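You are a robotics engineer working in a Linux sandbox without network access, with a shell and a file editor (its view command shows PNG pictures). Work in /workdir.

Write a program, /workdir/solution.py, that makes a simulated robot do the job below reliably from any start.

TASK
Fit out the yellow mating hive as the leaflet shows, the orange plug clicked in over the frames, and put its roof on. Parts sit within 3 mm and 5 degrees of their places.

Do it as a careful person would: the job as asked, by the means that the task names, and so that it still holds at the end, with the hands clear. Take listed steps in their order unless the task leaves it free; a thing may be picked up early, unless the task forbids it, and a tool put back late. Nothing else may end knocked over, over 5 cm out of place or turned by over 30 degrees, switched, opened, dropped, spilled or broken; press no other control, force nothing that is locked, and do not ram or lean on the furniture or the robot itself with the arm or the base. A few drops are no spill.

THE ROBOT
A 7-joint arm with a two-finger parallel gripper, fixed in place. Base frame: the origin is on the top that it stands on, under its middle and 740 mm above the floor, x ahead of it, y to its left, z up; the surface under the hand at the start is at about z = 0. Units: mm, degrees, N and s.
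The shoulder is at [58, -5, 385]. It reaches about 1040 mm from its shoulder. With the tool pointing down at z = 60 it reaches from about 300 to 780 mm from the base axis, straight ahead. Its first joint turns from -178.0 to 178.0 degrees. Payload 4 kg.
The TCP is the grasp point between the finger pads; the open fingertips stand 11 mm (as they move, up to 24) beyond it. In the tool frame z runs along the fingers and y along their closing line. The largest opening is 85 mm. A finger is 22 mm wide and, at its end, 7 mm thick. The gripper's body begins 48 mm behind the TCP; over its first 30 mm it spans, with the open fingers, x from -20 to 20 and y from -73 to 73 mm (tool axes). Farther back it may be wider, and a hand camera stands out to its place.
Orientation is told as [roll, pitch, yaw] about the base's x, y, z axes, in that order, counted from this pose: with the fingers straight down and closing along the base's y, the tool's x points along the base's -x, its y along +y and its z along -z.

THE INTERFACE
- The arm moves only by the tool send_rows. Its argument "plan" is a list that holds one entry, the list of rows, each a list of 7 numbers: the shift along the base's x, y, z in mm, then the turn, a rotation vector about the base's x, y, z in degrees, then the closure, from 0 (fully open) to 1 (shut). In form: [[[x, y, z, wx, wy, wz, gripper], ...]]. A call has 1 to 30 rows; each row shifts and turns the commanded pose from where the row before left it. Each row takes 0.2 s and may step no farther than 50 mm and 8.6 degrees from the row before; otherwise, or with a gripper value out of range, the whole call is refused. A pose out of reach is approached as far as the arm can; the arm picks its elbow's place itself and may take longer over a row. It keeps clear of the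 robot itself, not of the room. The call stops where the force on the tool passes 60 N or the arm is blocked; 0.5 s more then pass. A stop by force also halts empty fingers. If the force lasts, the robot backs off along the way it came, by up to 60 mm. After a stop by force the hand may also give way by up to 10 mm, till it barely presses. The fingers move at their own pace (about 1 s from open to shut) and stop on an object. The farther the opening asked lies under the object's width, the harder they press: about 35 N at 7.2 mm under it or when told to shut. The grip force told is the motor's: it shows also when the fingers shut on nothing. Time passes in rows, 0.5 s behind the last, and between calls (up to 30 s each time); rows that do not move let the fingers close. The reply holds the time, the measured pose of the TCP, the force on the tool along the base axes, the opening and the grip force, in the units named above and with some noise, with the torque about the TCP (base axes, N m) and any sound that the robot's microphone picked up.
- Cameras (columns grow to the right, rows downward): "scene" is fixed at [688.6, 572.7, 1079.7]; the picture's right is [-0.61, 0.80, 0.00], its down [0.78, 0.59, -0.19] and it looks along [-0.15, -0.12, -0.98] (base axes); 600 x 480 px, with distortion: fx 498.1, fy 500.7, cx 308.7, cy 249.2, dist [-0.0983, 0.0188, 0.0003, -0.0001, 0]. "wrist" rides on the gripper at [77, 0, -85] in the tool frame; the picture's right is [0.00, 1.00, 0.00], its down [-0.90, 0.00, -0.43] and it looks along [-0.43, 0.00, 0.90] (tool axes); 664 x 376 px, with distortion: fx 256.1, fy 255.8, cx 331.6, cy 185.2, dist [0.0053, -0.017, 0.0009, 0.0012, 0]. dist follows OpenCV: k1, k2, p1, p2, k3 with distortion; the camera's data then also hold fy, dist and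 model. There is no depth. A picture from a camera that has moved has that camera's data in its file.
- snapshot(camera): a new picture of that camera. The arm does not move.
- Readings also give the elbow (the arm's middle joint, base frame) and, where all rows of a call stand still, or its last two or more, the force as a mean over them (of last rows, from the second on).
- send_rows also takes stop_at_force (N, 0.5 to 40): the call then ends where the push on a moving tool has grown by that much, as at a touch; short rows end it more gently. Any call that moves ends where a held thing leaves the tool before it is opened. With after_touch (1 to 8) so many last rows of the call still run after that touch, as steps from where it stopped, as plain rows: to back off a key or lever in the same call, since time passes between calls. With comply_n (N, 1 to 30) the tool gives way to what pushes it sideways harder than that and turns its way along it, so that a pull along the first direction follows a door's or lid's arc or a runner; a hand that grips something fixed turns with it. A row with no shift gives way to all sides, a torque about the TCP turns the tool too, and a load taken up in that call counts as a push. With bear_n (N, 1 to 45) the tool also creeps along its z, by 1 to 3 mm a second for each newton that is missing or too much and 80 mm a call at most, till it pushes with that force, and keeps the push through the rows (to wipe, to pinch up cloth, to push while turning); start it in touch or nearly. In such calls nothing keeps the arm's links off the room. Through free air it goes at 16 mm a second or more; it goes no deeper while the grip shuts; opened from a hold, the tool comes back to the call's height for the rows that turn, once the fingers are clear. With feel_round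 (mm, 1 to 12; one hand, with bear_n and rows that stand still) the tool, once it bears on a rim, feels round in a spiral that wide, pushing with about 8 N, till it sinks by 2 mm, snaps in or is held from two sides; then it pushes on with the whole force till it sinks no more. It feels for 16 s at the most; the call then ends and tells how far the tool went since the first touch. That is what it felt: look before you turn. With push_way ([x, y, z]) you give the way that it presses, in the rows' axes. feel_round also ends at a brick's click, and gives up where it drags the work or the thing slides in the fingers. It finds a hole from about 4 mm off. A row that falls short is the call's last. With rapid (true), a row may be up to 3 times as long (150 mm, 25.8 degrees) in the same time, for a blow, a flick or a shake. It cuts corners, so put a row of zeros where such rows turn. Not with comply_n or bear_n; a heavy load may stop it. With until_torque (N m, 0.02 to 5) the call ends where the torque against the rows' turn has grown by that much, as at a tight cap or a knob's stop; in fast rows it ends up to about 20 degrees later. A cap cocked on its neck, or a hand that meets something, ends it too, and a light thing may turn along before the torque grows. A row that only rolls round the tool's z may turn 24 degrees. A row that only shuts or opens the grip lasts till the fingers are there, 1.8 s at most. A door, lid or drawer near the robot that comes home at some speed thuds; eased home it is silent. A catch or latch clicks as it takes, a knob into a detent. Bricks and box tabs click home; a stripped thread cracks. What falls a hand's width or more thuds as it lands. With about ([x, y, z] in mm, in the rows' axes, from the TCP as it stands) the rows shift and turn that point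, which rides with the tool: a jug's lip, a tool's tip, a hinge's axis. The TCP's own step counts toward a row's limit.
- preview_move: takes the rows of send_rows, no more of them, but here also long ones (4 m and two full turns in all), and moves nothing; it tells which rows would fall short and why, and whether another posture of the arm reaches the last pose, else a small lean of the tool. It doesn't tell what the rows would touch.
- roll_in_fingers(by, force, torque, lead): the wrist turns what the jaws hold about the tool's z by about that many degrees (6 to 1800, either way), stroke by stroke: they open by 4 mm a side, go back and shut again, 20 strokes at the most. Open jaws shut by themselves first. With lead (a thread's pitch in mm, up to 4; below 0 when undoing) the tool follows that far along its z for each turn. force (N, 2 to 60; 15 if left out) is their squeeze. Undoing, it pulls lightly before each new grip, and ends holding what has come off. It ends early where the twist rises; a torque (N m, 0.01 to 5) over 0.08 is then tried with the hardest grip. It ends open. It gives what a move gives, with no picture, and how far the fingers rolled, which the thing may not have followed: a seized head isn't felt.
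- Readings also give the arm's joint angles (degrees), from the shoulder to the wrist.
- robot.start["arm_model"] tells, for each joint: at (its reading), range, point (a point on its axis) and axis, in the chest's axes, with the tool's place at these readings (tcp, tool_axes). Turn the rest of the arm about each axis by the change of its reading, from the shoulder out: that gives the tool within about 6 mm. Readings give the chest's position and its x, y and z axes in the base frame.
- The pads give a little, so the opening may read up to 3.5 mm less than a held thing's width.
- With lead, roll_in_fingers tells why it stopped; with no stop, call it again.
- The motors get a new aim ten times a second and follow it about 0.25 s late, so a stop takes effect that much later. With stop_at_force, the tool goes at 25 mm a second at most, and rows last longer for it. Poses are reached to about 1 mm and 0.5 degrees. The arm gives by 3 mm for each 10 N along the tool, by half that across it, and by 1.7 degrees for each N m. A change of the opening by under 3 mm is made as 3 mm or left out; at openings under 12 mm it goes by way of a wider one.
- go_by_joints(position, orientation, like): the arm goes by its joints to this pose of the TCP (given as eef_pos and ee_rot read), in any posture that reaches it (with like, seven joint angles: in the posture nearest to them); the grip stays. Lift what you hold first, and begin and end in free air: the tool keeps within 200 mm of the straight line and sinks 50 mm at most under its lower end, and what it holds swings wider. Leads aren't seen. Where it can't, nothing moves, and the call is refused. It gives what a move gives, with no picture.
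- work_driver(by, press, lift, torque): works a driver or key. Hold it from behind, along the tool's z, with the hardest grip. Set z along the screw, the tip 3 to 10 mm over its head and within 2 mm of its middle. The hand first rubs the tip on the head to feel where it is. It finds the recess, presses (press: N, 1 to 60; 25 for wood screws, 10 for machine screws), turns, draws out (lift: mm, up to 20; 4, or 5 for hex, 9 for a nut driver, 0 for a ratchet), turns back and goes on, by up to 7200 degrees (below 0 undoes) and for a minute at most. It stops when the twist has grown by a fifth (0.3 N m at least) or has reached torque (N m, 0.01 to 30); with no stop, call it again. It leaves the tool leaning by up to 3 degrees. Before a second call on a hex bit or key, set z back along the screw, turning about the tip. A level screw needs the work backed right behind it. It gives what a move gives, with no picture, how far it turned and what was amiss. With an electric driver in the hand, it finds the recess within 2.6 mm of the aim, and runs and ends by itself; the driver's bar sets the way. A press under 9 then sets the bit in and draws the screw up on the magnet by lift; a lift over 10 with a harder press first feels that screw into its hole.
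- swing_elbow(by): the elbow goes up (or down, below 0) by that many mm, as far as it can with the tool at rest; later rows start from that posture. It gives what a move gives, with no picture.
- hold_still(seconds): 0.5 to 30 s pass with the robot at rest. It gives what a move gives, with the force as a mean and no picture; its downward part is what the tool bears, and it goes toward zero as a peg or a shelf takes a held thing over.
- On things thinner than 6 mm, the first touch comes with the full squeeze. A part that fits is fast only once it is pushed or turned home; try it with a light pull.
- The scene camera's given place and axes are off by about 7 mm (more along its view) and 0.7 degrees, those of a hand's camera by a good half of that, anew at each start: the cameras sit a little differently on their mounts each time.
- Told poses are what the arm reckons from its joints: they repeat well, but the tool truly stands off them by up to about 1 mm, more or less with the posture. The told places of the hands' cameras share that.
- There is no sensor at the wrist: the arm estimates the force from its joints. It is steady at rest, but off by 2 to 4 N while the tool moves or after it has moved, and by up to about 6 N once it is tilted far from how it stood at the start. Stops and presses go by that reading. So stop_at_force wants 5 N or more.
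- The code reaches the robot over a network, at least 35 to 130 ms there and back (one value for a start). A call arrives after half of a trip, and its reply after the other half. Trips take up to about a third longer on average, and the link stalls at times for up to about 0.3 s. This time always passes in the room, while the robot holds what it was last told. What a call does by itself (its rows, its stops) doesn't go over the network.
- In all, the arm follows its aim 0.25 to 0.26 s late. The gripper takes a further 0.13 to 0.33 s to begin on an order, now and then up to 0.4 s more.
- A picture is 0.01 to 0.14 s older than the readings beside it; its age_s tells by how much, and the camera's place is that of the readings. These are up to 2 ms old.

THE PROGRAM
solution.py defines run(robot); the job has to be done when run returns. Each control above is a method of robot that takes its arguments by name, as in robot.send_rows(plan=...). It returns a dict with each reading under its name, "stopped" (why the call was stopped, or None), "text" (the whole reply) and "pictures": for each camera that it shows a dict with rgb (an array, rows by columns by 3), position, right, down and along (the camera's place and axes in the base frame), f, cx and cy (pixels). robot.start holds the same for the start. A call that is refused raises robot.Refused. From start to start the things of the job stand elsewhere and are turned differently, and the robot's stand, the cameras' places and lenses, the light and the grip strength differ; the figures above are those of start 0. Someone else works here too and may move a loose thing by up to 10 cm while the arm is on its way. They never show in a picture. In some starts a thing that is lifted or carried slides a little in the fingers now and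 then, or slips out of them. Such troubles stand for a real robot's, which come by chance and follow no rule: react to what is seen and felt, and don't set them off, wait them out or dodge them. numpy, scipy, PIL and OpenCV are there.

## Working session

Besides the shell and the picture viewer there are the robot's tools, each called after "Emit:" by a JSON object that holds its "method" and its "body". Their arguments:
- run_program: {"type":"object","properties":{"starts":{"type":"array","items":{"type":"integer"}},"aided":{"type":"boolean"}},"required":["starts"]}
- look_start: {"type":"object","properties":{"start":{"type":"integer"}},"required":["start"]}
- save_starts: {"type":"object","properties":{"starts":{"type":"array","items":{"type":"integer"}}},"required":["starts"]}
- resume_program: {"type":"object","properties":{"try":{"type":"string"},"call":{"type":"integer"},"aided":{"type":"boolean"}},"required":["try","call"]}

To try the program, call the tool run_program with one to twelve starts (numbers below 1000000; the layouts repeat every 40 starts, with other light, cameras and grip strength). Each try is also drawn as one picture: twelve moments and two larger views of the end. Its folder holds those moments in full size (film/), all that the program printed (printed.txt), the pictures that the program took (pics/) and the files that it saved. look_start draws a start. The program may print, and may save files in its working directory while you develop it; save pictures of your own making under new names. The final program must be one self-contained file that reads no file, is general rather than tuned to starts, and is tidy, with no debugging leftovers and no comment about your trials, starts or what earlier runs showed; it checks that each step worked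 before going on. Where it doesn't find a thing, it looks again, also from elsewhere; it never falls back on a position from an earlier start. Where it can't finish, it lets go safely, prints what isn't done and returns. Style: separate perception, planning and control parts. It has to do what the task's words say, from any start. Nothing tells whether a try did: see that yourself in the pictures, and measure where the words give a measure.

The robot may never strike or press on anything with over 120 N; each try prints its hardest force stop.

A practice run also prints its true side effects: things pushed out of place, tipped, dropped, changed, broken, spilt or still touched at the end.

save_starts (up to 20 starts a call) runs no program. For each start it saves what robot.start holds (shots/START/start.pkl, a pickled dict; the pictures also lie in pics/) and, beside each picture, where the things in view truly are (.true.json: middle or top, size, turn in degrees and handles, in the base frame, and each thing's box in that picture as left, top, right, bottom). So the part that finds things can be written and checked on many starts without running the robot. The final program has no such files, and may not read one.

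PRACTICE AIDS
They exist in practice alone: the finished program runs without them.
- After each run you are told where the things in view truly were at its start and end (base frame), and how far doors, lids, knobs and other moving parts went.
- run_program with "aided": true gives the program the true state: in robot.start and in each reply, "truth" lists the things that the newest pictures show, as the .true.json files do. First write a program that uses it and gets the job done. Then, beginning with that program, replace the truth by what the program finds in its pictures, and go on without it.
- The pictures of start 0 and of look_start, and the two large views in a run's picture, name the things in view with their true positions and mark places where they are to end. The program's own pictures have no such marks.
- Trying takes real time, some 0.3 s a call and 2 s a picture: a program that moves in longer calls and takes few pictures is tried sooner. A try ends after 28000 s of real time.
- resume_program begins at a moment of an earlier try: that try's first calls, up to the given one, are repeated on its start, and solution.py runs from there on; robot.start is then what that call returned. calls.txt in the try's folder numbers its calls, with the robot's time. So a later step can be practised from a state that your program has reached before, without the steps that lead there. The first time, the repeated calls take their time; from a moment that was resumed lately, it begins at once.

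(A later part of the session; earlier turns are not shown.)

```bash
cd /workdir/dev; ls -la; wc -l p*.py; cat p1_geometry.py p2_models.py
```

```text
total 404
drwxr-xr-x 3 agent agent  4096 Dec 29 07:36 .
drwxr-xr-x 8 agent agent  4096 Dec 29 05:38 ..
-rwxr-xr-x 1 agent agent    82 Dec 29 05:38 build.sh
-rw-r--r-- 1 agent agent 96578 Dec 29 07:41 core.py
-rw-r--r-- 1 agent agent  2273 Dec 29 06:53 dims.py
-rw-r--r-- 1 agent agent   520 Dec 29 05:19 e1.py
-rw-r--r-- 1 agent agent  1267 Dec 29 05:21 e2.py
-rw-r--r-- 1 agent agent  2179 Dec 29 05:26 e3.py
-rw-r--r-- 1 agent agent   121 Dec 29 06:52 ed.py
-rw-r--r-- 1 agent agent   553 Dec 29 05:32 hive1.pkl
-rw-r--r-- 1 agent agent  6632 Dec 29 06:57 hook.py
-rw-r--r-- 1 agent agent  3050 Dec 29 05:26 kin0.py
-rw-r--r-- 1 agent agent  1503 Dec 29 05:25 kin_test.py
-rw-r--r-- 1 agent agent  1466 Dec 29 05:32 m1.py
-rw-r--r-- 1 agent agent   856 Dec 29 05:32 m2.py
-rw-r--r-- 1 agent agent  1879 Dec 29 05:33 m3.py
-rw-r--r-- 1 agent agent  1236 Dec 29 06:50 m4.py
-rw-r--r-- 1 agent agent  5562 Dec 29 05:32 meas.py
-rw-r--r-- 1 agent agent   709 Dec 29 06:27 mk.py
-rw-r--r-- 1 agent agent   625 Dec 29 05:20 mont.py
drwxr-xr-x 2 agent agent  4096 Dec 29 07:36 old1
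-rw-r--r-- 1 agent agent  3078 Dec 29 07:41 p1_geometry.py
-rw-r--r-- 1 agent agent 13766 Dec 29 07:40 p2_models.py
-rw-r--r-- 1 agent agent 16929 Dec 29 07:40 p3_vision.py
-rw-r--r-- 1 agent agent 13160 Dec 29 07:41 p4_kit.py
-rw-r--r-- 1 agent agent 24394 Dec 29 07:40 p5_planning.py
-rw-r--r-- 1 agent agent  4615 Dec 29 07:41 p6_control.py
-rw-r--r-- 1 agent agent 20636 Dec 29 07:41 p7_job.py
-rwxr-xr-x 1 agent agent   195 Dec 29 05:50 par.sh
-rw-r--r-- 1 agent agent  1382 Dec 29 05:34 r1.py
-rw-r--r-- 1 agent agent  2541 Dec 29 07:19 rv.py
-rw-r--r-- 1 agent agent  4284 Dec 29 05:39 s1.pkl
-rw-r--r-- 1 agent agent  3322 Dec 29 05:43 sceneerr.pkl
-rw-r--r-- 1 agent agent  1136 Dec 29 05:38 t1.py
-rw-r--r-- 1 agent agent   984 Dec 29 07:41 t10.py
-rw-r--r-- 1 agent agent   660 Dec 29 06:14 t11.py
-rw-r--r-- 1 agent agent   440 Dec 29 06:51 t12.py
-rw-r--r-- 1 agent agent   661 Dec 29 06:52 t13.py
-rw-r--r-- 1 agent agent   832 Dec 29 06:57 t14.py
-rw-r--r-- 1 agent agent   625 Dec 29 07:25 t15.py
-rw-r--r-- 1 agent agent   768 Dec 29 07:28 t16.py
-rw-r--r-- 1 agent agent   545 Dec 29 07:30 t17.py
-rw-r--r-- 1 agent agent   625 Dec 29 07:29 t18.py
-rw-r--r-- 1 agent agent   490 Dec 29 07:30 t19.py
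-rw-r--r-- 1 agent agent   979 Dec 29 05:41 t2.py
-rw-r--r-- 1 agent agent   394 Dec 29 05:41 t3.py
-rw-r--r-- 1 agent agent  1242 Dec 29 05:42 t4.py
-rw-r--r-- 1 agent agent   505 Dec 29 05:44 t5.py
-rw-r--r-- 1 agent agent   822 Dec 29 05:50 t6.py
-rw-r--r-- 1 agent agent   713 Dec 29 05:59 t7.py
-rw-r--r-- 1 agent agent   398 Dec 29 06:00 t8.py
-rw-r--r-- 1 agent agent   479 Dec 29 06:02 t9.py
-rw-r--r-- 1 agent agent  3866 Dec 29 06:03 tv.py
-rw-r--r-- 1 agent agent  3197 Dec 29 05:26 xlib.py
  113 p1_geometry.py
  263 p2_models.py
  298 p3_vision.py
  235 p4_kit.py
  414 p5_planning.py
  108 p6_control.py
  419 p7_job.py
 1850 total
import collections
import functools
import itertools
import re
import warnings

import cv2
import numpy as np
from scipy.spatial.transform import Rotation

# =============================================================================
# Geometry: poses are 4 x 4 matrices, lengths are mm, angles are degrees
# =============================================================================

UP = np.array([0.0, 0.0, 1.0])


def shift(x=0.0, y=0.0, z=0.0):
    pose = np.eye(4)
    pose[:3, 3] = x, y, z
    return pose


def turn(x=0.0, y=0.0, z=0.0):
    """The turn by a rotation vector."""
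    pose = np.eye(4)
    pose[:3, :3] = Rotation.from_rotvec([x, y, z], degrees=True).as_matrix()
    return pose


def inverse(pose):
    result = np.eye(4)
    result[:3, :3] = pose[:3, :3].T
    result[:3, 3] = -pose[:3, :3].T @ pose[:3, 3]
    return result


def carry(pose, points):
    return np.asarray(points, float) @ pose[:3, :3].T + pose[:3, 3]


def rotvec(matrix):
    return Rotation.from_matrix(matrix[..., :3, :3]).as_rotvec(degrees=True)


def unit(vectors):
    return vectors / np.maximum(np.linalg.norm(vectors, axis=-1, keepdims=True), 1e-9)


def heading(vector):
    return np.degrees(np.arctan2(vector[1], vector[0]))


def apart(a, b):
    """Distance and angle between two poses."""
    return np.linalg.norm(a[:3, 3] - b[:3, 3]), np.linalg.norm(rotvec(inverse(a) @ b))


def within(a, b, distance, angle):
    return bool(np.less(apart(a, b), (distance, angle)).all())


def raised(pose, height, way=UP):
    return shift(*height * way) @ pose


def turned_about(pose, point, **rotation):
    """The pose turned about a point, in the outer axes."""
    return shift(*point) @ turn(**rotation) @ shift(*-np.asarray(point)) @ pose


def nudged(pose, step):
    """The pose shifted by step[:3] and turned by step[3:] about its own origin, in the outer axes."""
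    result = turn(*step[3:]) @ pose
    result[:3, 3] = pose[:3, 3] + step[:3]
    return result


def difference(pose, origin):
    """The step that nudges origin to pose."""
    return np.r_[pose[:3, 3] - origin[:3, 3], rotvec(pose[:3, :3] @ origin[:3, :3].T)]


def between(a, b, count):
    """Evenly spaced poses after a, up to b."""
    step = difference(b, a)
    return [nudged(a, step * (i + 1) / count) for i in range(count)]


def line(a, b, stride=40.0):
    """Poses on the straight way from a to b, no farther apart than a row may go."""
    distance, angle = apart(a, b)
    return between(a, b, int(max(distance / stride, angle / (stride / 5.5))) + 1)


def through(poses, stride=40.0):
    return [pose for a, b in zip(poses, poses[1:]) for pose in line(a, b, stride)]


TOOL_DOWN = turn(y=180)


def pose_of_reading(reading):
    pose = shift(*reading["eef_pos"])
    pose[:3, :3] = Rotation.from_euler("xyz", reading["ee_rot"], degrees=True).as_matrix()
    return pose @ TOOL_DOWN


def angles_of_pose(pose):
    with warnings.catch_warnings():
        warnings.simplefilter("ignore")
        return Rotation.from_matrix((pose @ TOOL_DOWN)[:3, :3]).as_euler("xyz", degrees=True)


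# =============================================================================
# Models: the parts of the kit and the robot's hand, as boxes and round rods
# =============================================================================

MATERIALS = ["yellow", "pine", "liner", "brown", "comb", "white", "red", "blue", "orange", "wax",
             "ply", "tin", "green", "hole", "paper", "robot"]
YELLOW, PINE, LINER, BROWN, COMB, WHITE, RED, BLUE, ORANGE, WAX, PLY, TIN, GREEN, HOLE, PAPER, ROBOT = range(16)
BACKGROUND = -1
CORNERS = np.array(list(itertools.product((0, 1), repeat=3)))
BOX_EDGES = [(a, b) for a in range(8) for b in range(a) if np.abs(CORNERS[a] - CORNERS[b]).sum() == 1]


class Shape:
    """Boxes are (x0, x1, y0, y1, z0, z1, material); rods, along z, are (x, y, radius, z0, z1, material)."""

    def __init__(self, boxes=(), rods=()):
        self.boxes, self.rods = list(boxes), list(rods)
        bounds = self.boxes + [(x - r, x + r, y - r, y + r, z0, z1, m) for x, y, r, z0, z1, m in self.rods]
        bounds = np.array(bounds, float)
        self.low = np.minimum(bounds[:, 0:6:2], bounds[:, 1:6:2])
        self.high = np.maximum(bounds[:, 0:6:2], bounds[:, 1:6:2])
        self.material = bounds[:, 6].astype(int)
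        self.centre = (self.low.min(0) + self.high.max(0)) / 2
        self.half = self.high.max(0) - self.centre
        self.radius = np.linalg.norm(self.half)
        count = len(self.boxes)
        corners = np.where(CORNERS, self.high[:count, None], self.low[:count, None])
        self.edges = corners[:, BOX_EDGES].reshape(-1, 2, 3)
        self.skins = {}

    def cast(self, origin, rays):
        """Distance, material and face number of what each unit ray meets first."""
        count, rows = len(self.boxes), np.arange(len(rays))
        slope = 1 / np.where(np.abs(rays) < 1e-9, 1e-9, rays)
        low, high = self.low - origin, self.high - origin
        enter = np.full((len(rays), len(low)), -np.inf)
        leave, side = -enter, np.zeros(enter.shape, int)
        for axis in range(3):
            a, b = low[:, axis] * slope[:, axis, None], high[:, axis] * slope[:, axis, None]
            near, leave = np.minimum(a, b), np.minimum(leave, np.maximum(a, b))
            side[near > enter] = axis
            enter = np.maximum(enter, near)
        for i, (x, y, radius, *_) in enumerate(self.rods, count):
            offset = origin[:2] - (x, y)
            a, b = np.sum(rays[:, :2] ** 2, 1) + 1e-12, rays[:, :2] @ offset
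            square = b * b - a * (offset @ offset - radius ** 2)
            root = np.sqrt(np.maximum(square, 0))
            side[(-b - root) / a > enter[:, i] - 1e-6, i] = 0
            enter[:, i] = np.where(square > 0, np.maximum(enter[:, i], (-b - root) / a), np.inf)
            leave[:, i] = np.minimum(leave[:, i], (-b + root) / a)
        enter[(enter > leave) | (enter < 0)] = np.inf
        first = enter.argmin(1)
        axis = side[rows, first]
        level = np.where(rays[rows, axis] > 0, self.low[first, axis], self.high[first, axis])
        return enter[rows, first], self.material[first], np.round(level * 4).astype(int) * 3 + axis

    def distance(self, points):
        """Distance of each point from the shape, below 0 inside it."""
        gap = np.maximum(self.low - points[:, None], points[:, None] - self.high)
        for i, (x, y, radius, *_) in enumerate(self.rods, len(self.boxes)):
            gap[:, i, 0], gap[:, i, 1] = np.hypot(points[:, 0] - x, points[:, 1] - y) - radius, -radius
        return (np.linalg.norm(np.maximum(gap, 0), axis=2) + np.minimum(gap.max(2), 0)).min(1)

    def skin(self, spacing):
        """Points spread over the surface."""
        if spacing not in self.skins:
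            points = []
            for low, high in zip(self.low[:len(self.boxes)], self.high):
                axes = [np.linspace(a, b, int(np.ceil((b - a) / spacing)) + 1) for a, b in zip(low, high)]
                points.append(np.stack(np.meshgrid(*axes), -1).reshape(-1, 3))
            for x, y, radius, z0, z1, _ in self.rods:
                angle = np.linspace(0, 2 * np.pi, max(12, int(6.3 * radius / spacing)), endpoint=False)
                for z in np.linspace(z0, z1, int(np.ceil((z1 - z0) / spacing)) + 1):
                    points.append(np.c_[x + radius * np.cos(angle), y + radius * np.sin(angle), 0 * angle + z])
            points = np.unique(np.vstack(points).round(2), axis=0)
            self.skins[spacing] = points[self.distance(points) > -0.1]
        return self.skins[spacing]

    def boxes_at(self, pose):
        """The boxes at a pose whose axes lie nearly along the outer ones."""
        square = shift(*pose[:3, 3])
        square[:3, :3] = np.round(pose[:3, :3])
        corners = np.stack([carry(square, self.low), carry(square, self.high)], -1).reshape(-1, 6)
        return [(*corner, box[6]) for corner, box in zip(corners, self.boxes)]


def clearance(points, bodies, enough):
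    """The least distance from the points to the table and the bodies, counted up to `enough`."""
    least = min(points[:, 2].min(), enough)
    low, high = points.min(0), points.max(0)
    for shape, pose in bodies:
        centre = carry(pose, shape.centre)
        if np.linalg.norm(centre - np.clip(centre, low, high)) < shape.radius + least:
            local = carry(inverse(pose), points)
            local = local[np.all(np.abs(local - shape.centre) < shape.half + max(least, 0), axis=1)]
            if len(local):
                least = min(least, shape.distance(local).min())
    return least


def both_sides(axis, *box):
    """A box and its mirror image across the plane normal to an axis."""
    twin = list(box)
    twin[2 * axis:2 * axis + 2] = -box[2 * axis + 1], -box[2 * axis]
    return [box, tuple(twin)]


# The hive stands on z = 0. Its frames hang at the -x end and its entrance is in the -y wall.
FLOOR, NOTCH, LEDGE, RIM, GUIDE_TOP = 12.0, 97.0, 107.0, 114.0, 52.0
FRAME_X, EXCLUDER_X, FEEDER_X, GATE_X, HOLE_X = (-85.5, -51.7, -17.9, 15.9), 41.8, 78.0, -51.8, -68.5


def hive_shape():
    boxes = [(-121, 121, -74, 74, 0, FLOOR, LINER), (GATE_X - 40, GATE_X + 40, -104, -74, 0, FLOOR, LINER)]
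    boxes += both_sides(1, -121, 121, 68, 74, FLOOR, RIM, YELLOW) + both_sides(0, 115, 121, -68, 68, FLOOR, RIM, YELLOW)
    boxes += both_sides(0, 105, 115, -68, 68, FLOOR, LEDGE, LINER) + both_sides(1, -105, 105, 58, 68, FLOOR, NOTCH, LINER)
    cuts = [-105] + [x + s * 8 for x in FRAME_X for s in (-1, 1)] + [EXCLUDER_X - 5, EXCLUDER_X + 5, 105]
    for x0, x1 in zip(cuts[::2], cuts[1::2]):
        boxes += both_sides(1, x0, x1, 58, 68, NOTCH, LEDGE, LINER)
    boxes += both_sides(1, 47, 51, 50, 58, FLOOR, NOTCH, LINER)
    for s in (-1, 1):
        boxes += [(GATE_X + s * 26.5, GATE_X + s * 34.5, -78.5, -74, FLOOR, GUIDE_TOP, LINER),
                  (GATE_X + s * 20, GATE_X + s * 34.5, -82.5, -78.5, FLOOR, GUIDE_TOP, LINER)]
    return Shape(boxes)


HIVE = hive_shape()

# Frames and the excluder have their origin in the middle of the top bar's upper face.
FRAME = Shape([(-7, 7, -67, 67, -10, 0, PINE), (-5, 5, -54, 54, -86, -80, PINE), (-2, 2, -48, 48, -80, -10, COMB)]
              + both_sides(1, -5, 5, 48, 54, -80, -10, PINE))
EXCLUDER = Shape([(-4, 4, -67, 67, -10, 0, WHITE), (-2, 2, -57, 57, -94.5, -88, WHITE)]
                 + both_sides(1, -2, 2, 50, 57, -88, -10, WHITE) + [(-1, 1, -50, 50, -88, -10, ROBOT)])

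# The rack's origin is between its second and third slot.
RACK_FRAMES = [shift(x, 0, 94) for x in (-60, -20, 20, 60)]
RACK_EXCLUDER = shift(98, 0, 102.5)
RACK = Shape([(-80, 152, -50, 50, 0, 8, BROWN)]
             + [(x + s * gap, x + s * (gap + 4.5), -30, 30, 8, 30, BROWN) for s in (-1, 1)
                for x, gap in ((-60, 6), (-20, 6), (20, 6), (60, 6), (98, 3), (133, 2.5))])

# The gate's origin is at the foot of its back; its lug points to -y.
GATE = Shape([(-25, 25, -3, 0, 7, 80, RED), (-13, 13, -19, -3, 62, 80, RED)]
             + both_sides(0, 15.5, 25, -3, 0, 0, 7, RED) + both_sides(0, 3.5, 8.5, -3, 0, 0, 7, RED))
FEEDER = Shape([(-22, 22, -53, 53, 0, 3, BLUE), (-22, 22, -6, 6, 76, 90, BLUE)]
               + both_sides(0, 22, 25, -56, 56, 0, 90, BLUE) + both_sides(1, -22, 22, 53, 56, 0, 90, BLUE))

# The plug's origin is under its head.
PLUG = Shape(rods=[(0, 0, 13.8, 0.1, 15.8, ORANGE), (0, 0, 9.3, -5.8, 0.1, ORANGE),
                   (0, 0, 5.3, -16, -5.8, WAX), (0, 0, 3.9, -19, -16, WAX)])
REST = Shape(rods=[(0, 0, 23, 0, 24, BROWN), (0, 0, 10.5, 23, 24.05, HOLE)])
BOARD = Shape([(-114, 114, -67, 67, 0, 6, PLY), (-6, 6, -37.7, 37.7, 6, 24, BROWN)],
              [(HOLE_X, 0, 10.3, 5, 6.05, HOLE)])
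ROOF = Shape([(-130.5, 130.5, -83.5, 83.5, 38.5, 40, TIN), (-45, 45, -8.7, 8.7, 40, 62, BROWN)]
             + both_sides(0, 124, 130, -83, 83, 0, 38.5, GREEN) + both_sides(1, -124, 124, 77, 83, 0, 38.5, GREEN))

# The leaflet leans back from its foot.
LEAFLET = Shape([(-210, 210, 0, 3, 10, 307, PAPER), (-200, 200, 1, 3, 0, 10, ROBOT)])
LEAFLET_LEAN = turn(x=-31.3)

# The robot's own foot, plate, column and pole, in the base frame, and the wall behind the bench.
STAND = Shape([(-93, 123, -143, 215, 62, 103, ROBOT)],
              [(0, 0, 115, 0, 62, ROBOT), (60, 0, 50, 103, 430, ROBOT), (-60, 165, 30, 103, 1200, ROBOT)])
WALL = Shape([(100, 1500, -300, -110, 0, 1500, ROBOT)])


def fingertip(width):
    """How far the fingertips stand beyond the TCP at this opening."""
    return np.sqrt(57.5 ** 2 - (width / 2 - 5.7) ** 2) - 33.0


@functools.lru_cache(None)
def finger_shape(width):
    y, z = width / 2, fingertip(width)
    boxes = []
    for box in ((-11, 11, y, y + 7.8, z - 10, z), (-11, 11, y, y + 9.5, z - 20, z - 10),
                (-11, 11, y, y + 12, z - 30, z - 20), (-12, 12, y, y + 16, z - 38, z - 30),
                (-14, 14, y, y + 31, z - 58, z - 38), (-19.5, 19.5, y - 2, y + 14, z - 58, z - 39)):
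        boxes += both_sides(1, *box, ROBOT)
    return Shape(boxes)


@functools.lru_cache(None)
def knuckle_shape(width):
    span, z = max(width / 2 + 31, 48), fingertip(width) - 58
    return Shape([(-20, 20, -span, span, -62, z, ROBOT), (-20, 20, -max(span, 64), max(span, 64), -100, -62, ROBOT)])


@functools.lru_cache(None)
def palm_shape(width):
    fittings = [(36, 70, -6, 6, -128, -94, ROBOT), (64, 101, -15, 15, -121, -80, ROBOT),
                (-64, -36, -18, 18, -128, -82, ROBOT), (38, 80, -47, 47, -172, -138, ROBOT)]
    return Shape(knuckle_shape(width).boxes + fittings, [(0, 0, 39, -140, -78, ROBOT), (0, 0, 47, -200, -140, ROBOT)])


# A place to pinch across a thing's "x", "y" or "z". The hand may slide sideways, tilt about the closing line,
# and come twisted about the thing's z, so that the closing fingers turn the thing.
Handle = collections.namedtuple("Handle", "point closing width slides tilts twists",
                                defaults=[(0,), range(-70, 71, 5), (0,)])


class Thing:
    """A rigid body whose pose is known in the base frame, or relative to the thing that carries it.

    `marks` are the materials by which it is spotted, `rests` the ways in which it can lie on the table,
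    `period` is the turn about its z that leaves it the same, and `handles` tell where it can be pinched.
    """

    def __init__(self, name, shape, marks=(), rests=(np.eye(4),), period=360, handles=()):
        self.name, self.shape, self.marks, self.period, self.handles = name, shape, marks, period, tuple(handles)
        self.rests = [shift(z=-carry(rest, shape.skin(6))[:, 2].min()) @ rest for rest in rests]
        self.twins = [np.eye(4)] + [turn(z=180)] * (period == 180)
        self.carrier, self.local = None, None
        self.sure = False  # whether a close picture has shown it where it is
        self.last = None  # where it was before it was lost

    @property
    def known(self):
        return self.local is not None and (self.carrier is None or self.carrier.known)

    @property
    def pose(self):
        return self.local if self.carrier is None else self.carrier.pose @ self.local

    @pose.setter
    def pose(self, pose):
        self.local, self.last = pose if self.carrier is None else inverse(self.carrier.pose) @ pose, None

    @property
    def centre(self):
        return carry(self.pose, self.shape.centre)

    def ride(self, carrier):
        pose = self.pose
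        self.carrier = carrier
        self.pose = pose

    def rides(self, other):
        return self.carrier is not None and (self.carrier is other or self.carrier.rides(other))

    def lose(self):
        self.last, self.carrier, self.local, self.sure = self.pose, None, None, False

    def offset(self, a, b):
        """Distance of the middle and angle between two poses of the thing, up to its symmetry."""
        distance = np.linalg.norm(carry(a, self.shape.centre) - carry(b, self.shape.centre))
        if self.period == 0:
            return distance, np.degrees(np.arccos(min(a[:3, 2] @ b[:3, 2], 1)))
        return distance, min(apart(a @ twin, b)[1] for twin in self.twins)

    def levelled(self, pose):
        """The nearest pose in which the thing rests on the table, or None if this one is far from any."""
        middle = carry(pose, self.shape.centre)
        for rest, twin in itertools.product(self.rests, self.twins):
            up, height = (rest @ twin)[2, :3], carry(rest, self.shape.centre)[2]
            if self.period == 0:
                up = np.r_[unit(pose[2, :2]) * np.hypot(*up[:2]), up[2]]
            tilt = np.degrees(np.cross(pose[:3, :3] @ up, UP))
            if up @ pose[2, :3] > 0.998 and abs(middle[2] - height) < 3:
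                return nudged(pose @ shift(*self.shape.centre), np.r_[0, 0, height - middle[2], tilt]) @ shift(
                    *-self.shape.centre)
        return None
```

```bash
cd /workdir/dev; cat p3_vision.py
```

```text
# =============================================================================
# Perception: pictures, outlines of the models in them, search and fitting
# =============================================================================

WRIST_MOUNT = shift(76.9, 0.0, -84.1) @ turn(-19.99, -19.95, 88.38)
SWELL = 0.6  # px by which blur and bevels may move a whole silhouette in or out

# Per material: hue and its spread (degrees), least and most saturation, least and most brightness.
# Brightness counts from the table's for coloured materials, and from that of the surroundings for grey ones.
COLOURS = {
    YELLOW: (46, 8, 0.34, 1.0, 0.4, 9), PINE: (36, 9, 0.18, 0.48, 0.6, 9), LINER: (29, 8, 0.26, 0.62, 0.15, 1.6),
    BROWN: (23, 7, 0.22, 0.62, 0.2, 1.6), COMB: (35, 8, 0.44, 1.0, 0.2, 9), WHITE: (0, 999, 0.0, 0.16, 1.1, 9),
    RED: (0, 12, 0.27, 1.0, 0.3, 9), BLUE: (215, 14, 0.33, 1.0, 0.1, 9), ORANGE: (25, 8, 0.5, 1.0, 0.7, 9),
    WAX: (41, 9, 0.33, 0.8, 0.7, 9), PLY: (39, 10, 0.15, 0.44, 0.98, 9), TIN: (0, 999, 0.0, 0.2, 1.04, 9),
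    GREEN: (150, 35, 0.1, 1.0, 0.0, 0.8), HOLE: (0, 999, 0.0, 1.0, 0.0, 0.85), PAPER: (0, 999, 0.0, 0.15, 1.1, 9),
}


def ramp(value, width):
    return np.clip(0.5 + value / width, 0, 1)


def lookup(image, uv, interpolation=cv2.INTER_LINEAR):
    """Image values at an array of pixel positions with at least two leading axes."""
    flat = uv.reshape(len(uv), -1, 2).astype(np.float32)
    values = cv2.remap(image, flat, None, interpolation, borderMode=cv2.BORDER_REPLICATE)
    return values.reshape(uv.shape[:-1] + image.shape[2:])


class Camera:
    """What is known of the error in a camera's told pose, and of the colour that it gives the grey table."""

    def __init__(self, sigma):
        self.error, self.sigma, self.greys = np.zeros(6), np.array(sigma, float), []
        self.correction, self.calibrated = np.eye(4), False

    def correct(self):
        self.correction = shift(*self.error[:3]) @ turn(*self.error[3:])


class View:
    """One picture. `robot` lists the robot's bodies as (shape, pose); `tool` is given for the wrist camera."""

    def __init__(self, picture, camera, robot, tool=None):
        self.camera, self.robot, self.tool = camera, robot, tool
        self.told = shift(*picture["position"])
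        self.told[:3, :3] = Rotation.from_matrix(np.c_[picture["right"], picture["down"], picture["along"]]).as_matrix()
        if tool is not None:
            self.told = tool @ WRIST_MOUNT
        self.focal = np.array([picture["f"], picture.get("fy", picture["f"])])
        self.middle = np.array([picture["cx"], picture["cy"]])
        self.dist = np.array(picture.get("dist", np.zeros(5)), float)
        rgb = np.asarray(picture["rgb"], np.float32) / 255
        self.size = np.array(rgb.shape[1::-1])
        self.light = rgb ** 2
        smooth = cv2.GaussianBlur(rgb, (0, 0), 0.7)
        _, saturation, value = cv2.split(cv2.cvtColor(smooth, cv2.COLOR_RGB2HSV))
        grey = (saturation < 0.22) & (value > 0.2)
        if grey.sum() > 500:
            camera.greys.append(np.median(smooth[grey], axis=0))
        balance = np.median(camera.greys, axis=0) if camera.greys else np.full(3, 0.45)
        self.level = float(balance.max())
        gain = (balance.mean() / balance * [0.97, 1.0, 1.02]) ** 0.7
        self.hsv = cv2.split(cv2.cvtColor((smooth * gain).astype(np.float32), cv2.COLOR_RGB2HSV))
        self.maps = {}

    @property
    def pose(self):
        return self.told @ self.camera.correction

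    def distort(self, xy):
        k1, k2, p1, p2, k3 = self.dist
        x, y = xy[..., 0], xy[..., 1]
        r = np.minimum(x * x + y * y, 3.0)
        scale = 1 + r * (k1 + r * (k2 + r * k3))
        return np.stack([x * scale + 2 * p1 * x * y + p2 * (r + 2 * x * x),
                         y * scale + 2 * p2 * x * y + p1 * (r + 2 * y * y)], -1)

    def project(self, points):
        local = carry(inverse(self.pose), points)
        return self.distort(local[..., :2] / np.maximum(local[..., 2:], 1.0)) * self.focal + self.middle

    def rays(self, uv):
        seen = (uv - self.middle) / self.focal
        xy = seen.copy()
        for _ in range(8):
            xy += seen - self.distort(xy)
        return unit(np.concatenate([xy, np.ones_like(xy[..., :1])], -1)) @ self.pose[:3, :3].T

    def on_level(self, uv, z):
        """Where the rays of these pixels meet a horizontal plane."""
        origin, rays = self.pose[:3, 3], self.rays(np.asarray(uv, float))
        return origin + rays * (z - origin[2]) / np.minimum(rays[..., 2:], -1e-3)

    def shows(self, uv, border=4):
        return np.all((uv > border) & (uv < self.size - 1 - border), -1)

    def scale(self, point):
        """Pixels per mm at a point."""
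        return self.focal[0] / max(carry(inverse(self.pose), point)[2], 40.0)

    def likeness(self, material):
        """How well each pixel's colour suits a material, from 0 to 1."""
        if material not in self.maps:
            hue, spread, pale, vivid, dark, bright = COLOURS[material]
            h, s, v = self.hsv
            v = v / (cv2.blur(cv2.blur(v, (71, 71)), (71, 71)) + 1e-3 if material in (WHITE, TIN, PAPER) else self.level)
            likeness = (ramp(spread - np.abs((h - hue + 180) % 360 - 180), 8) * ramp(s - pale + 0.1 * (pale == 0), 0.1)
                        * ramp(vivid - s + 0.1 * (vivid == 1), 0.1) * ramp(v - dark, 0.2) * ramp(bright - v, 0.3))
            self.maps[material] = likeness.astype(np.float32)
        return self.maps[material]

    def suits(self, materials, uv):
        """The likeness of each row of pixel positions to that row's material."""
        result = np.zeros(uv.shape[:-1], np.float32)
        for material in set(materials.tolist()) & set(COLOURS):
            rows = materials == material
            result[rows] = lookup(self.likeness(material), uv[rows])
        return result

    def cast(self, bodies, rays):
        """Distance, material, face and body number of what each ray meets first."""
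        origin, count = self.pose[:3, 3], len(rays)
        depth, material = np.full(count, np.inf), np.full(count, BACKGROUND)
        face, body = np.zeros(count, int), np.full(count, -1)
        for number, (shape, pose) in enumerate(bodies):
            towards = carry(pose, shape.centre) - origin
            near = np.flatnonzero(towards @ towards - (rays @ towards) ** 2 < shape.radius ** 2)
            if len(near):
                hit = shape.cast(carry(inverse(pose), origin), rays[near] @ pose[:3, :3])
                first = hit[0] < depth[near]
                rows = near[first]
                depth[rows], material[rows], face[rows], body[rows] = hit[0][first], hit[1][first], hit[2][first], number
        return depth, material, face, body


class Outline:
    """Points on the visible edges of a shape, with the materials expected on the two sides of each."""

    def __init__(self, view, shape, pose, others, spacing=5.0, gap=1.3):
        eye = view.pose[:3, 3]
        points, along = self.edge_points(shape, carry(inverse(pose), eye), spacing / view.scale(carry(pose, shape.centre)))
        world = carry(pose, points)
        uv = view.project(world)
        tangent = view.project(world + 0.2 * along @ pose[:3, :3].T) - uv
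        keep = view.shows(uv) & (np.linalg.norm(tangent, axis=1) > 0.02)
        depth = np.linalg.norm(world - eye, axis=1)
        keep[keep] = view.cast([(shape, pose)], unit(world[keep] - eye))[0] > depth[keep] - 0.3
        points, uv, depth, normal = points[keep], uv[keep], depth[keep], unit(tangent[keep])[:, ::-1] * (1, -1)
        offsets = np.array([-gap, gap, -2.4 * gap, 2.4 * gap])
        rays = view.rays(uv[:, None] + offsets[:, None] * normal[:, None]).reshape(-1, 3)
        far, material, face, body = (a.reshape(-1, 4) for a in view.cast([(shape, pose)] + others, rays))
        mine = body == 0
        edge = (material[:, 0] != material[:, 1]) | (face[:, 0] != face[:, 1]) | (body[:, 0] != body[:, 1])
        edge &= mine[:, :2].any(1) & ~(mine & (material == ROBOT))[:, :2].any(1)
        hidden = ((body > 0) & (far < depth[:, None] - 0.5)).any(1)
        keep = edge & ~hidden
        self.hidden = (edge & hidden).sum()
        flip = ~mine[keep, 0]
        self.points, self.uv, self.scale = points[keep], uv[keep], view.focal[0] / depth[keep]
        self.normal = np.where(flip[:, None], -normal[keep], normal[keep])
        self.inner = np.where(flip, material[keep, 1], material[keep, 0])
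        self.outer = np.where(flip, material[keep, 0], material[keep, 1])
        self.clean = ((face[:, :2] == face[:, 2:]) & (material[:, :2] == material[:, 2:])).all(1)[keep]
        self.border, self.silhouette = self.inner != self.outer, ~mine[keep, :2].all(1)

    @staticmethod
    def edge_points(shape, eye, step):
        lines, points, along = [shape.edges], [], []
        for x, y, radius, z0, z1, material in shape.rods:
            angle = np.linspace(0, 2 * np.pi, max(12, int(8 * radius / step)), endpoint=False)
            for z in (z1,) if material == HOLE else (z0, z1):
                points.append(np.c_[x + radius * np.cos(angle), y + radius * np.sin(angle), 0 * angle + z])
                along.append(np.c_[-np.sin(angle), np.cos(angle), 0 * angle])
            away = np.hypot(eye[0] - x, eye[1] - y)
            if away > radius and material != HOLE:
                for a in np.arctan2(eye[1] - y, eye[0] - x) + np.array([-1, 1]) * np.arccos(radius / away):
                    lines.append([[(x + radius * np.cos(a), y + radius * np.sin(a), z) for z in (z0, z1)]])
        lines = np.concatenate(lines)
        span = lines[:, 1] - lines[:, 0]
        counts = np.round(np.linalg.norm(span, axis=1) / step + 0.1).astype(int)
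        line = np.repeat(np.arange(len(lines)), counts)
        part = (np.arange(len(line)) - np.repeat(np.cumsum(counts) - counts, counts) + 0.5) / counts[line]
        return np.vstack(points + [lines[line, 0] + part[:, None] * span[line]]), np.vstack(along + [unit(span[line])])

    def match(self, view, reach):
        """The offset along each normal to the best picture edge within reach (px), and that edge's merit."""
        steps = np.arange(-reach - 2.5, reach + 2.6, 0.5)
        uv = self.uv[:, None] + steps[:, None] * self.normal[:, None]
        across = self.normal[:, None, ::-1] * (1, -1)
        profile = sum(lookup(view.light, uv + k * across, cv2.INTER_CUBIC) for k in (-1.2, 0, 1.2)) / 3
        slope = np.linalg.norm(profile[:, 5:-3] - profile[:, 3:-5], axis=2)
        before = np.linalg.norm(profile[:, 4:-4] - profile[:, 2:-6], axis=2)
        after = np.linalg.norm(profile[:, 6:-2] - profile[:, 4:-4], axis=2)
        strength = np.minimum(slope / (profile[:, 4:-4].mean(2) + 0.15 * view.level ** 2) / 0.3, 1.5)
        own, other = view.suits(self.inner, uv), view.suits(self.outer, uv)
        colour = np.where(self.border[:, None], own[:, :-8] * (1 - 0.6 * own[:, 8:]) + 0.3 * other[:, 8:],
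                          0.7 * np.minimum(own[:, :-8], own[:, 8:]))
        merit = (slope >= before) * (slope > after) * strength * (0.15 + colour)
        best = (merit * np.exp(-(steps[4:-4] / (reach + 0.5)) ** 2)).argmax(1)
        a, b, c, merit = (values[np.arange(len(best)), best] for values in (before, slope, after, merit))
        return steps[4:-4][best] + np.clip(0.25 * (a - c) / (a - 2 * b + c - 1e-9), -0.3, 0.3), merit


def agreement(view, shape, pose, others):
    """The share of a shape's border that the picture bears out, and how many points of that border show."""
    outline = Outline(view, shape, pose, others, spacing=2.5)
    count = int(outline.border.sum())
    if count < 6:
        return 0.0, 0
    tolerance = np.maximum(0.55 * outline.scale, 1.1 if view.tool is None or view.camera.calibrated else 2.2)
    offset, merit = outline.match(view, round(min(tolerance.max() + 0.9, 3)))
    if outline.silhouette.sum() > 40:
        offset -= outline.silhouette * np.clip(np.median(offset[outline.silhouette]), -SWELL, SWELL)
    good = ramp(merit - 0.25, 0.25) * ramp(tolerance - np.abs(offset), 0.8)
    return good[outline.border].sum() / (count + 6), count


def search(view, shape, poses, others, span, gap=3.0, axes=((1, 0, 0), (0, 1, 0))):
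    """Slide each pose by up to `span` along two axes; the best (score, pose) of each, best first."""
    results, axes = [], np.array(axes, float)
    for pose in poses:
        scale = view.scale(carry(pose, shape.centre))
        spacing = np.clip(shape.radius * scale / 14, 2.5, 12)
        outline = Outline(view, shape, pose, others, spacing, gap)
        rows = np.flatnonzero(outline.border)
        if len(rows) < 8:
            continue
        count = int(min(span * scale / (0.7 * gap), 20)) + 1
        grid = np.stack(np.meshgrid(*[np.linspace(-span, span, 2 * count + 1)] * 2), -1).reshape(-1, 2)
        world = carry(pose, outline.points[rows])
        motion = np.stack([view.project(world + axis) - outline.uv[rows] for axis in axes], 1)
        uv = outline.uv[rows, None] + grid @ motion
        inside, outside = (uv + side * gap * outline.normal[rows, None] for side in (-1, 1))
        inner, outer = outline.inner[rows], outline.outer[rows]
        score = view.suits(inner, inside) - 0.7 * view.suits(inner, outside)
        known = np.isin(outer, list(COLOURS))[:, None]
        score = np.where(known, (score + view.suits(outer, outside) - 0.7 * view.suits(outer, inside)) / 2, score)
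        score = (score * view.shows(uv, 0)).sum(0) / (len(rows) + 0.3 * outline.hidden + 4)
        results.append((score.max(), shift(*(grid[score.argmax()] @ axes)) @ pose))
    return sorted(results, key=lambda result: -result[0])


class Unknown:
    """A pose to be fitted: it may leave `start` by steps of size `sigma` along and about the axes of `pivot`."""

    def __init__(self, shape, start, pivot, sigma, others):
        self.shape, self.start, self.pivot, self.others = shape, start, pivot, others
        self.sigma, self.error = np.array(sigma, float), np.zeros(6)

    @property
    def pose(self):
        return self.pivot @ shift(*self.error[:3]) @ turn(*self.error[3:]) @ inverse(self.pivot) @ self.start


def fit(views, unknowns, reaches=(4, 3, 2, 1.5, 1.5), calibrate=False):
    """Move the unknown poses, and with `calibrate` the cameras too, until model edges lie on picture edges."""
    blocks = [(unknown.error, unknown.sigma) for unknown in unknowns]
    cameras = list({view.camera: 0 for view in views if calibrate})
    blocks += [(camera.error, camera.sigma) for camera in cameras]
    column = {id(error): 6 * i for i, (error, _) in enumerate(blocks)}
    pairs = list(itertools.product(views, unknowns))
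    prior = np.concatenate([sigma for _, sigma in blocks] + [np.full(len(pairs), SWELL)]) ** -2.0
    for reach in reaches:
        jacobians, offsets, weights = [], [], []
        for number, (view, unknown) in enumerate(pairs):
            outline = Outline(view, unknown.shape, unknown.pose, unknown.others + view.robot,
                              np.clip(unknown.shape.radius * view.scale(unknown.pose[:3, 3]) / 20, 2.5, 6))
            if len(outline.uv) < 6:
                continue
            offset, merit = outline.match(view, reach)
            world = carry(unknown.pose, outline.points)
            pull = np.stack([np.sum((view.project(world + 0.1 * axis) - outline.uv) * outline.normal, 1) / 0.1
                             for axis in np.eye(3)], 1)
            jacobian = np.zeros((len(world), len(prior)))
            jacobian[:, 6 * len(blocks) + number] = outline.silhouette
            pivot = unknown.pivot @ shift(*unknown.error[:3])
            for error, frame, sign in ((unknown.error, pivot, 1), (view.camera.error, view.pose, -1)):
                if id(error) in column:
                    moment = np.radians(np.cross(world - frame[:3, 3], pull))
                    start = column[id(error)]
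                    jacobian[:, start:start + 6] = sign * np.hstack([pull @ frame[:3, :3], moment @ frame[:3, :3]])
            jacobians.append(jacobian)
            offsets.append(offset)
            weights.append(np.minimum(merit / 0.4, 1) ** 2 * np.where(outline.clean, 1.0, 0.3))
        if not jacobians:
            return
        jacobian, offset, weight = np.vstack(jacobians), np.concatenate(offsets), np.concatenate(weights)
        state, step = np.concatenate([error for error, _ in blocks] + [np.zeros(len(pairs))]), np.zeros(len(prior))
        for tolerance in reach * np.array([0.8, 0.5, 0.35, 0.3]):
            weighted = jacobian.T * (2 * weight / (1 + ((offset - jacobian @ step) / tolerance) ** 2) ** 2)
            step = np.linalg.solve(weighted @ jacobian + np.diag(prior), weighted @ offset - prior * state)
        for i, (error, _) in enumerate(blocks):
            error += step[6 * i:6 * i + 6]
        for camera in cameras:
            camera.correct()
```

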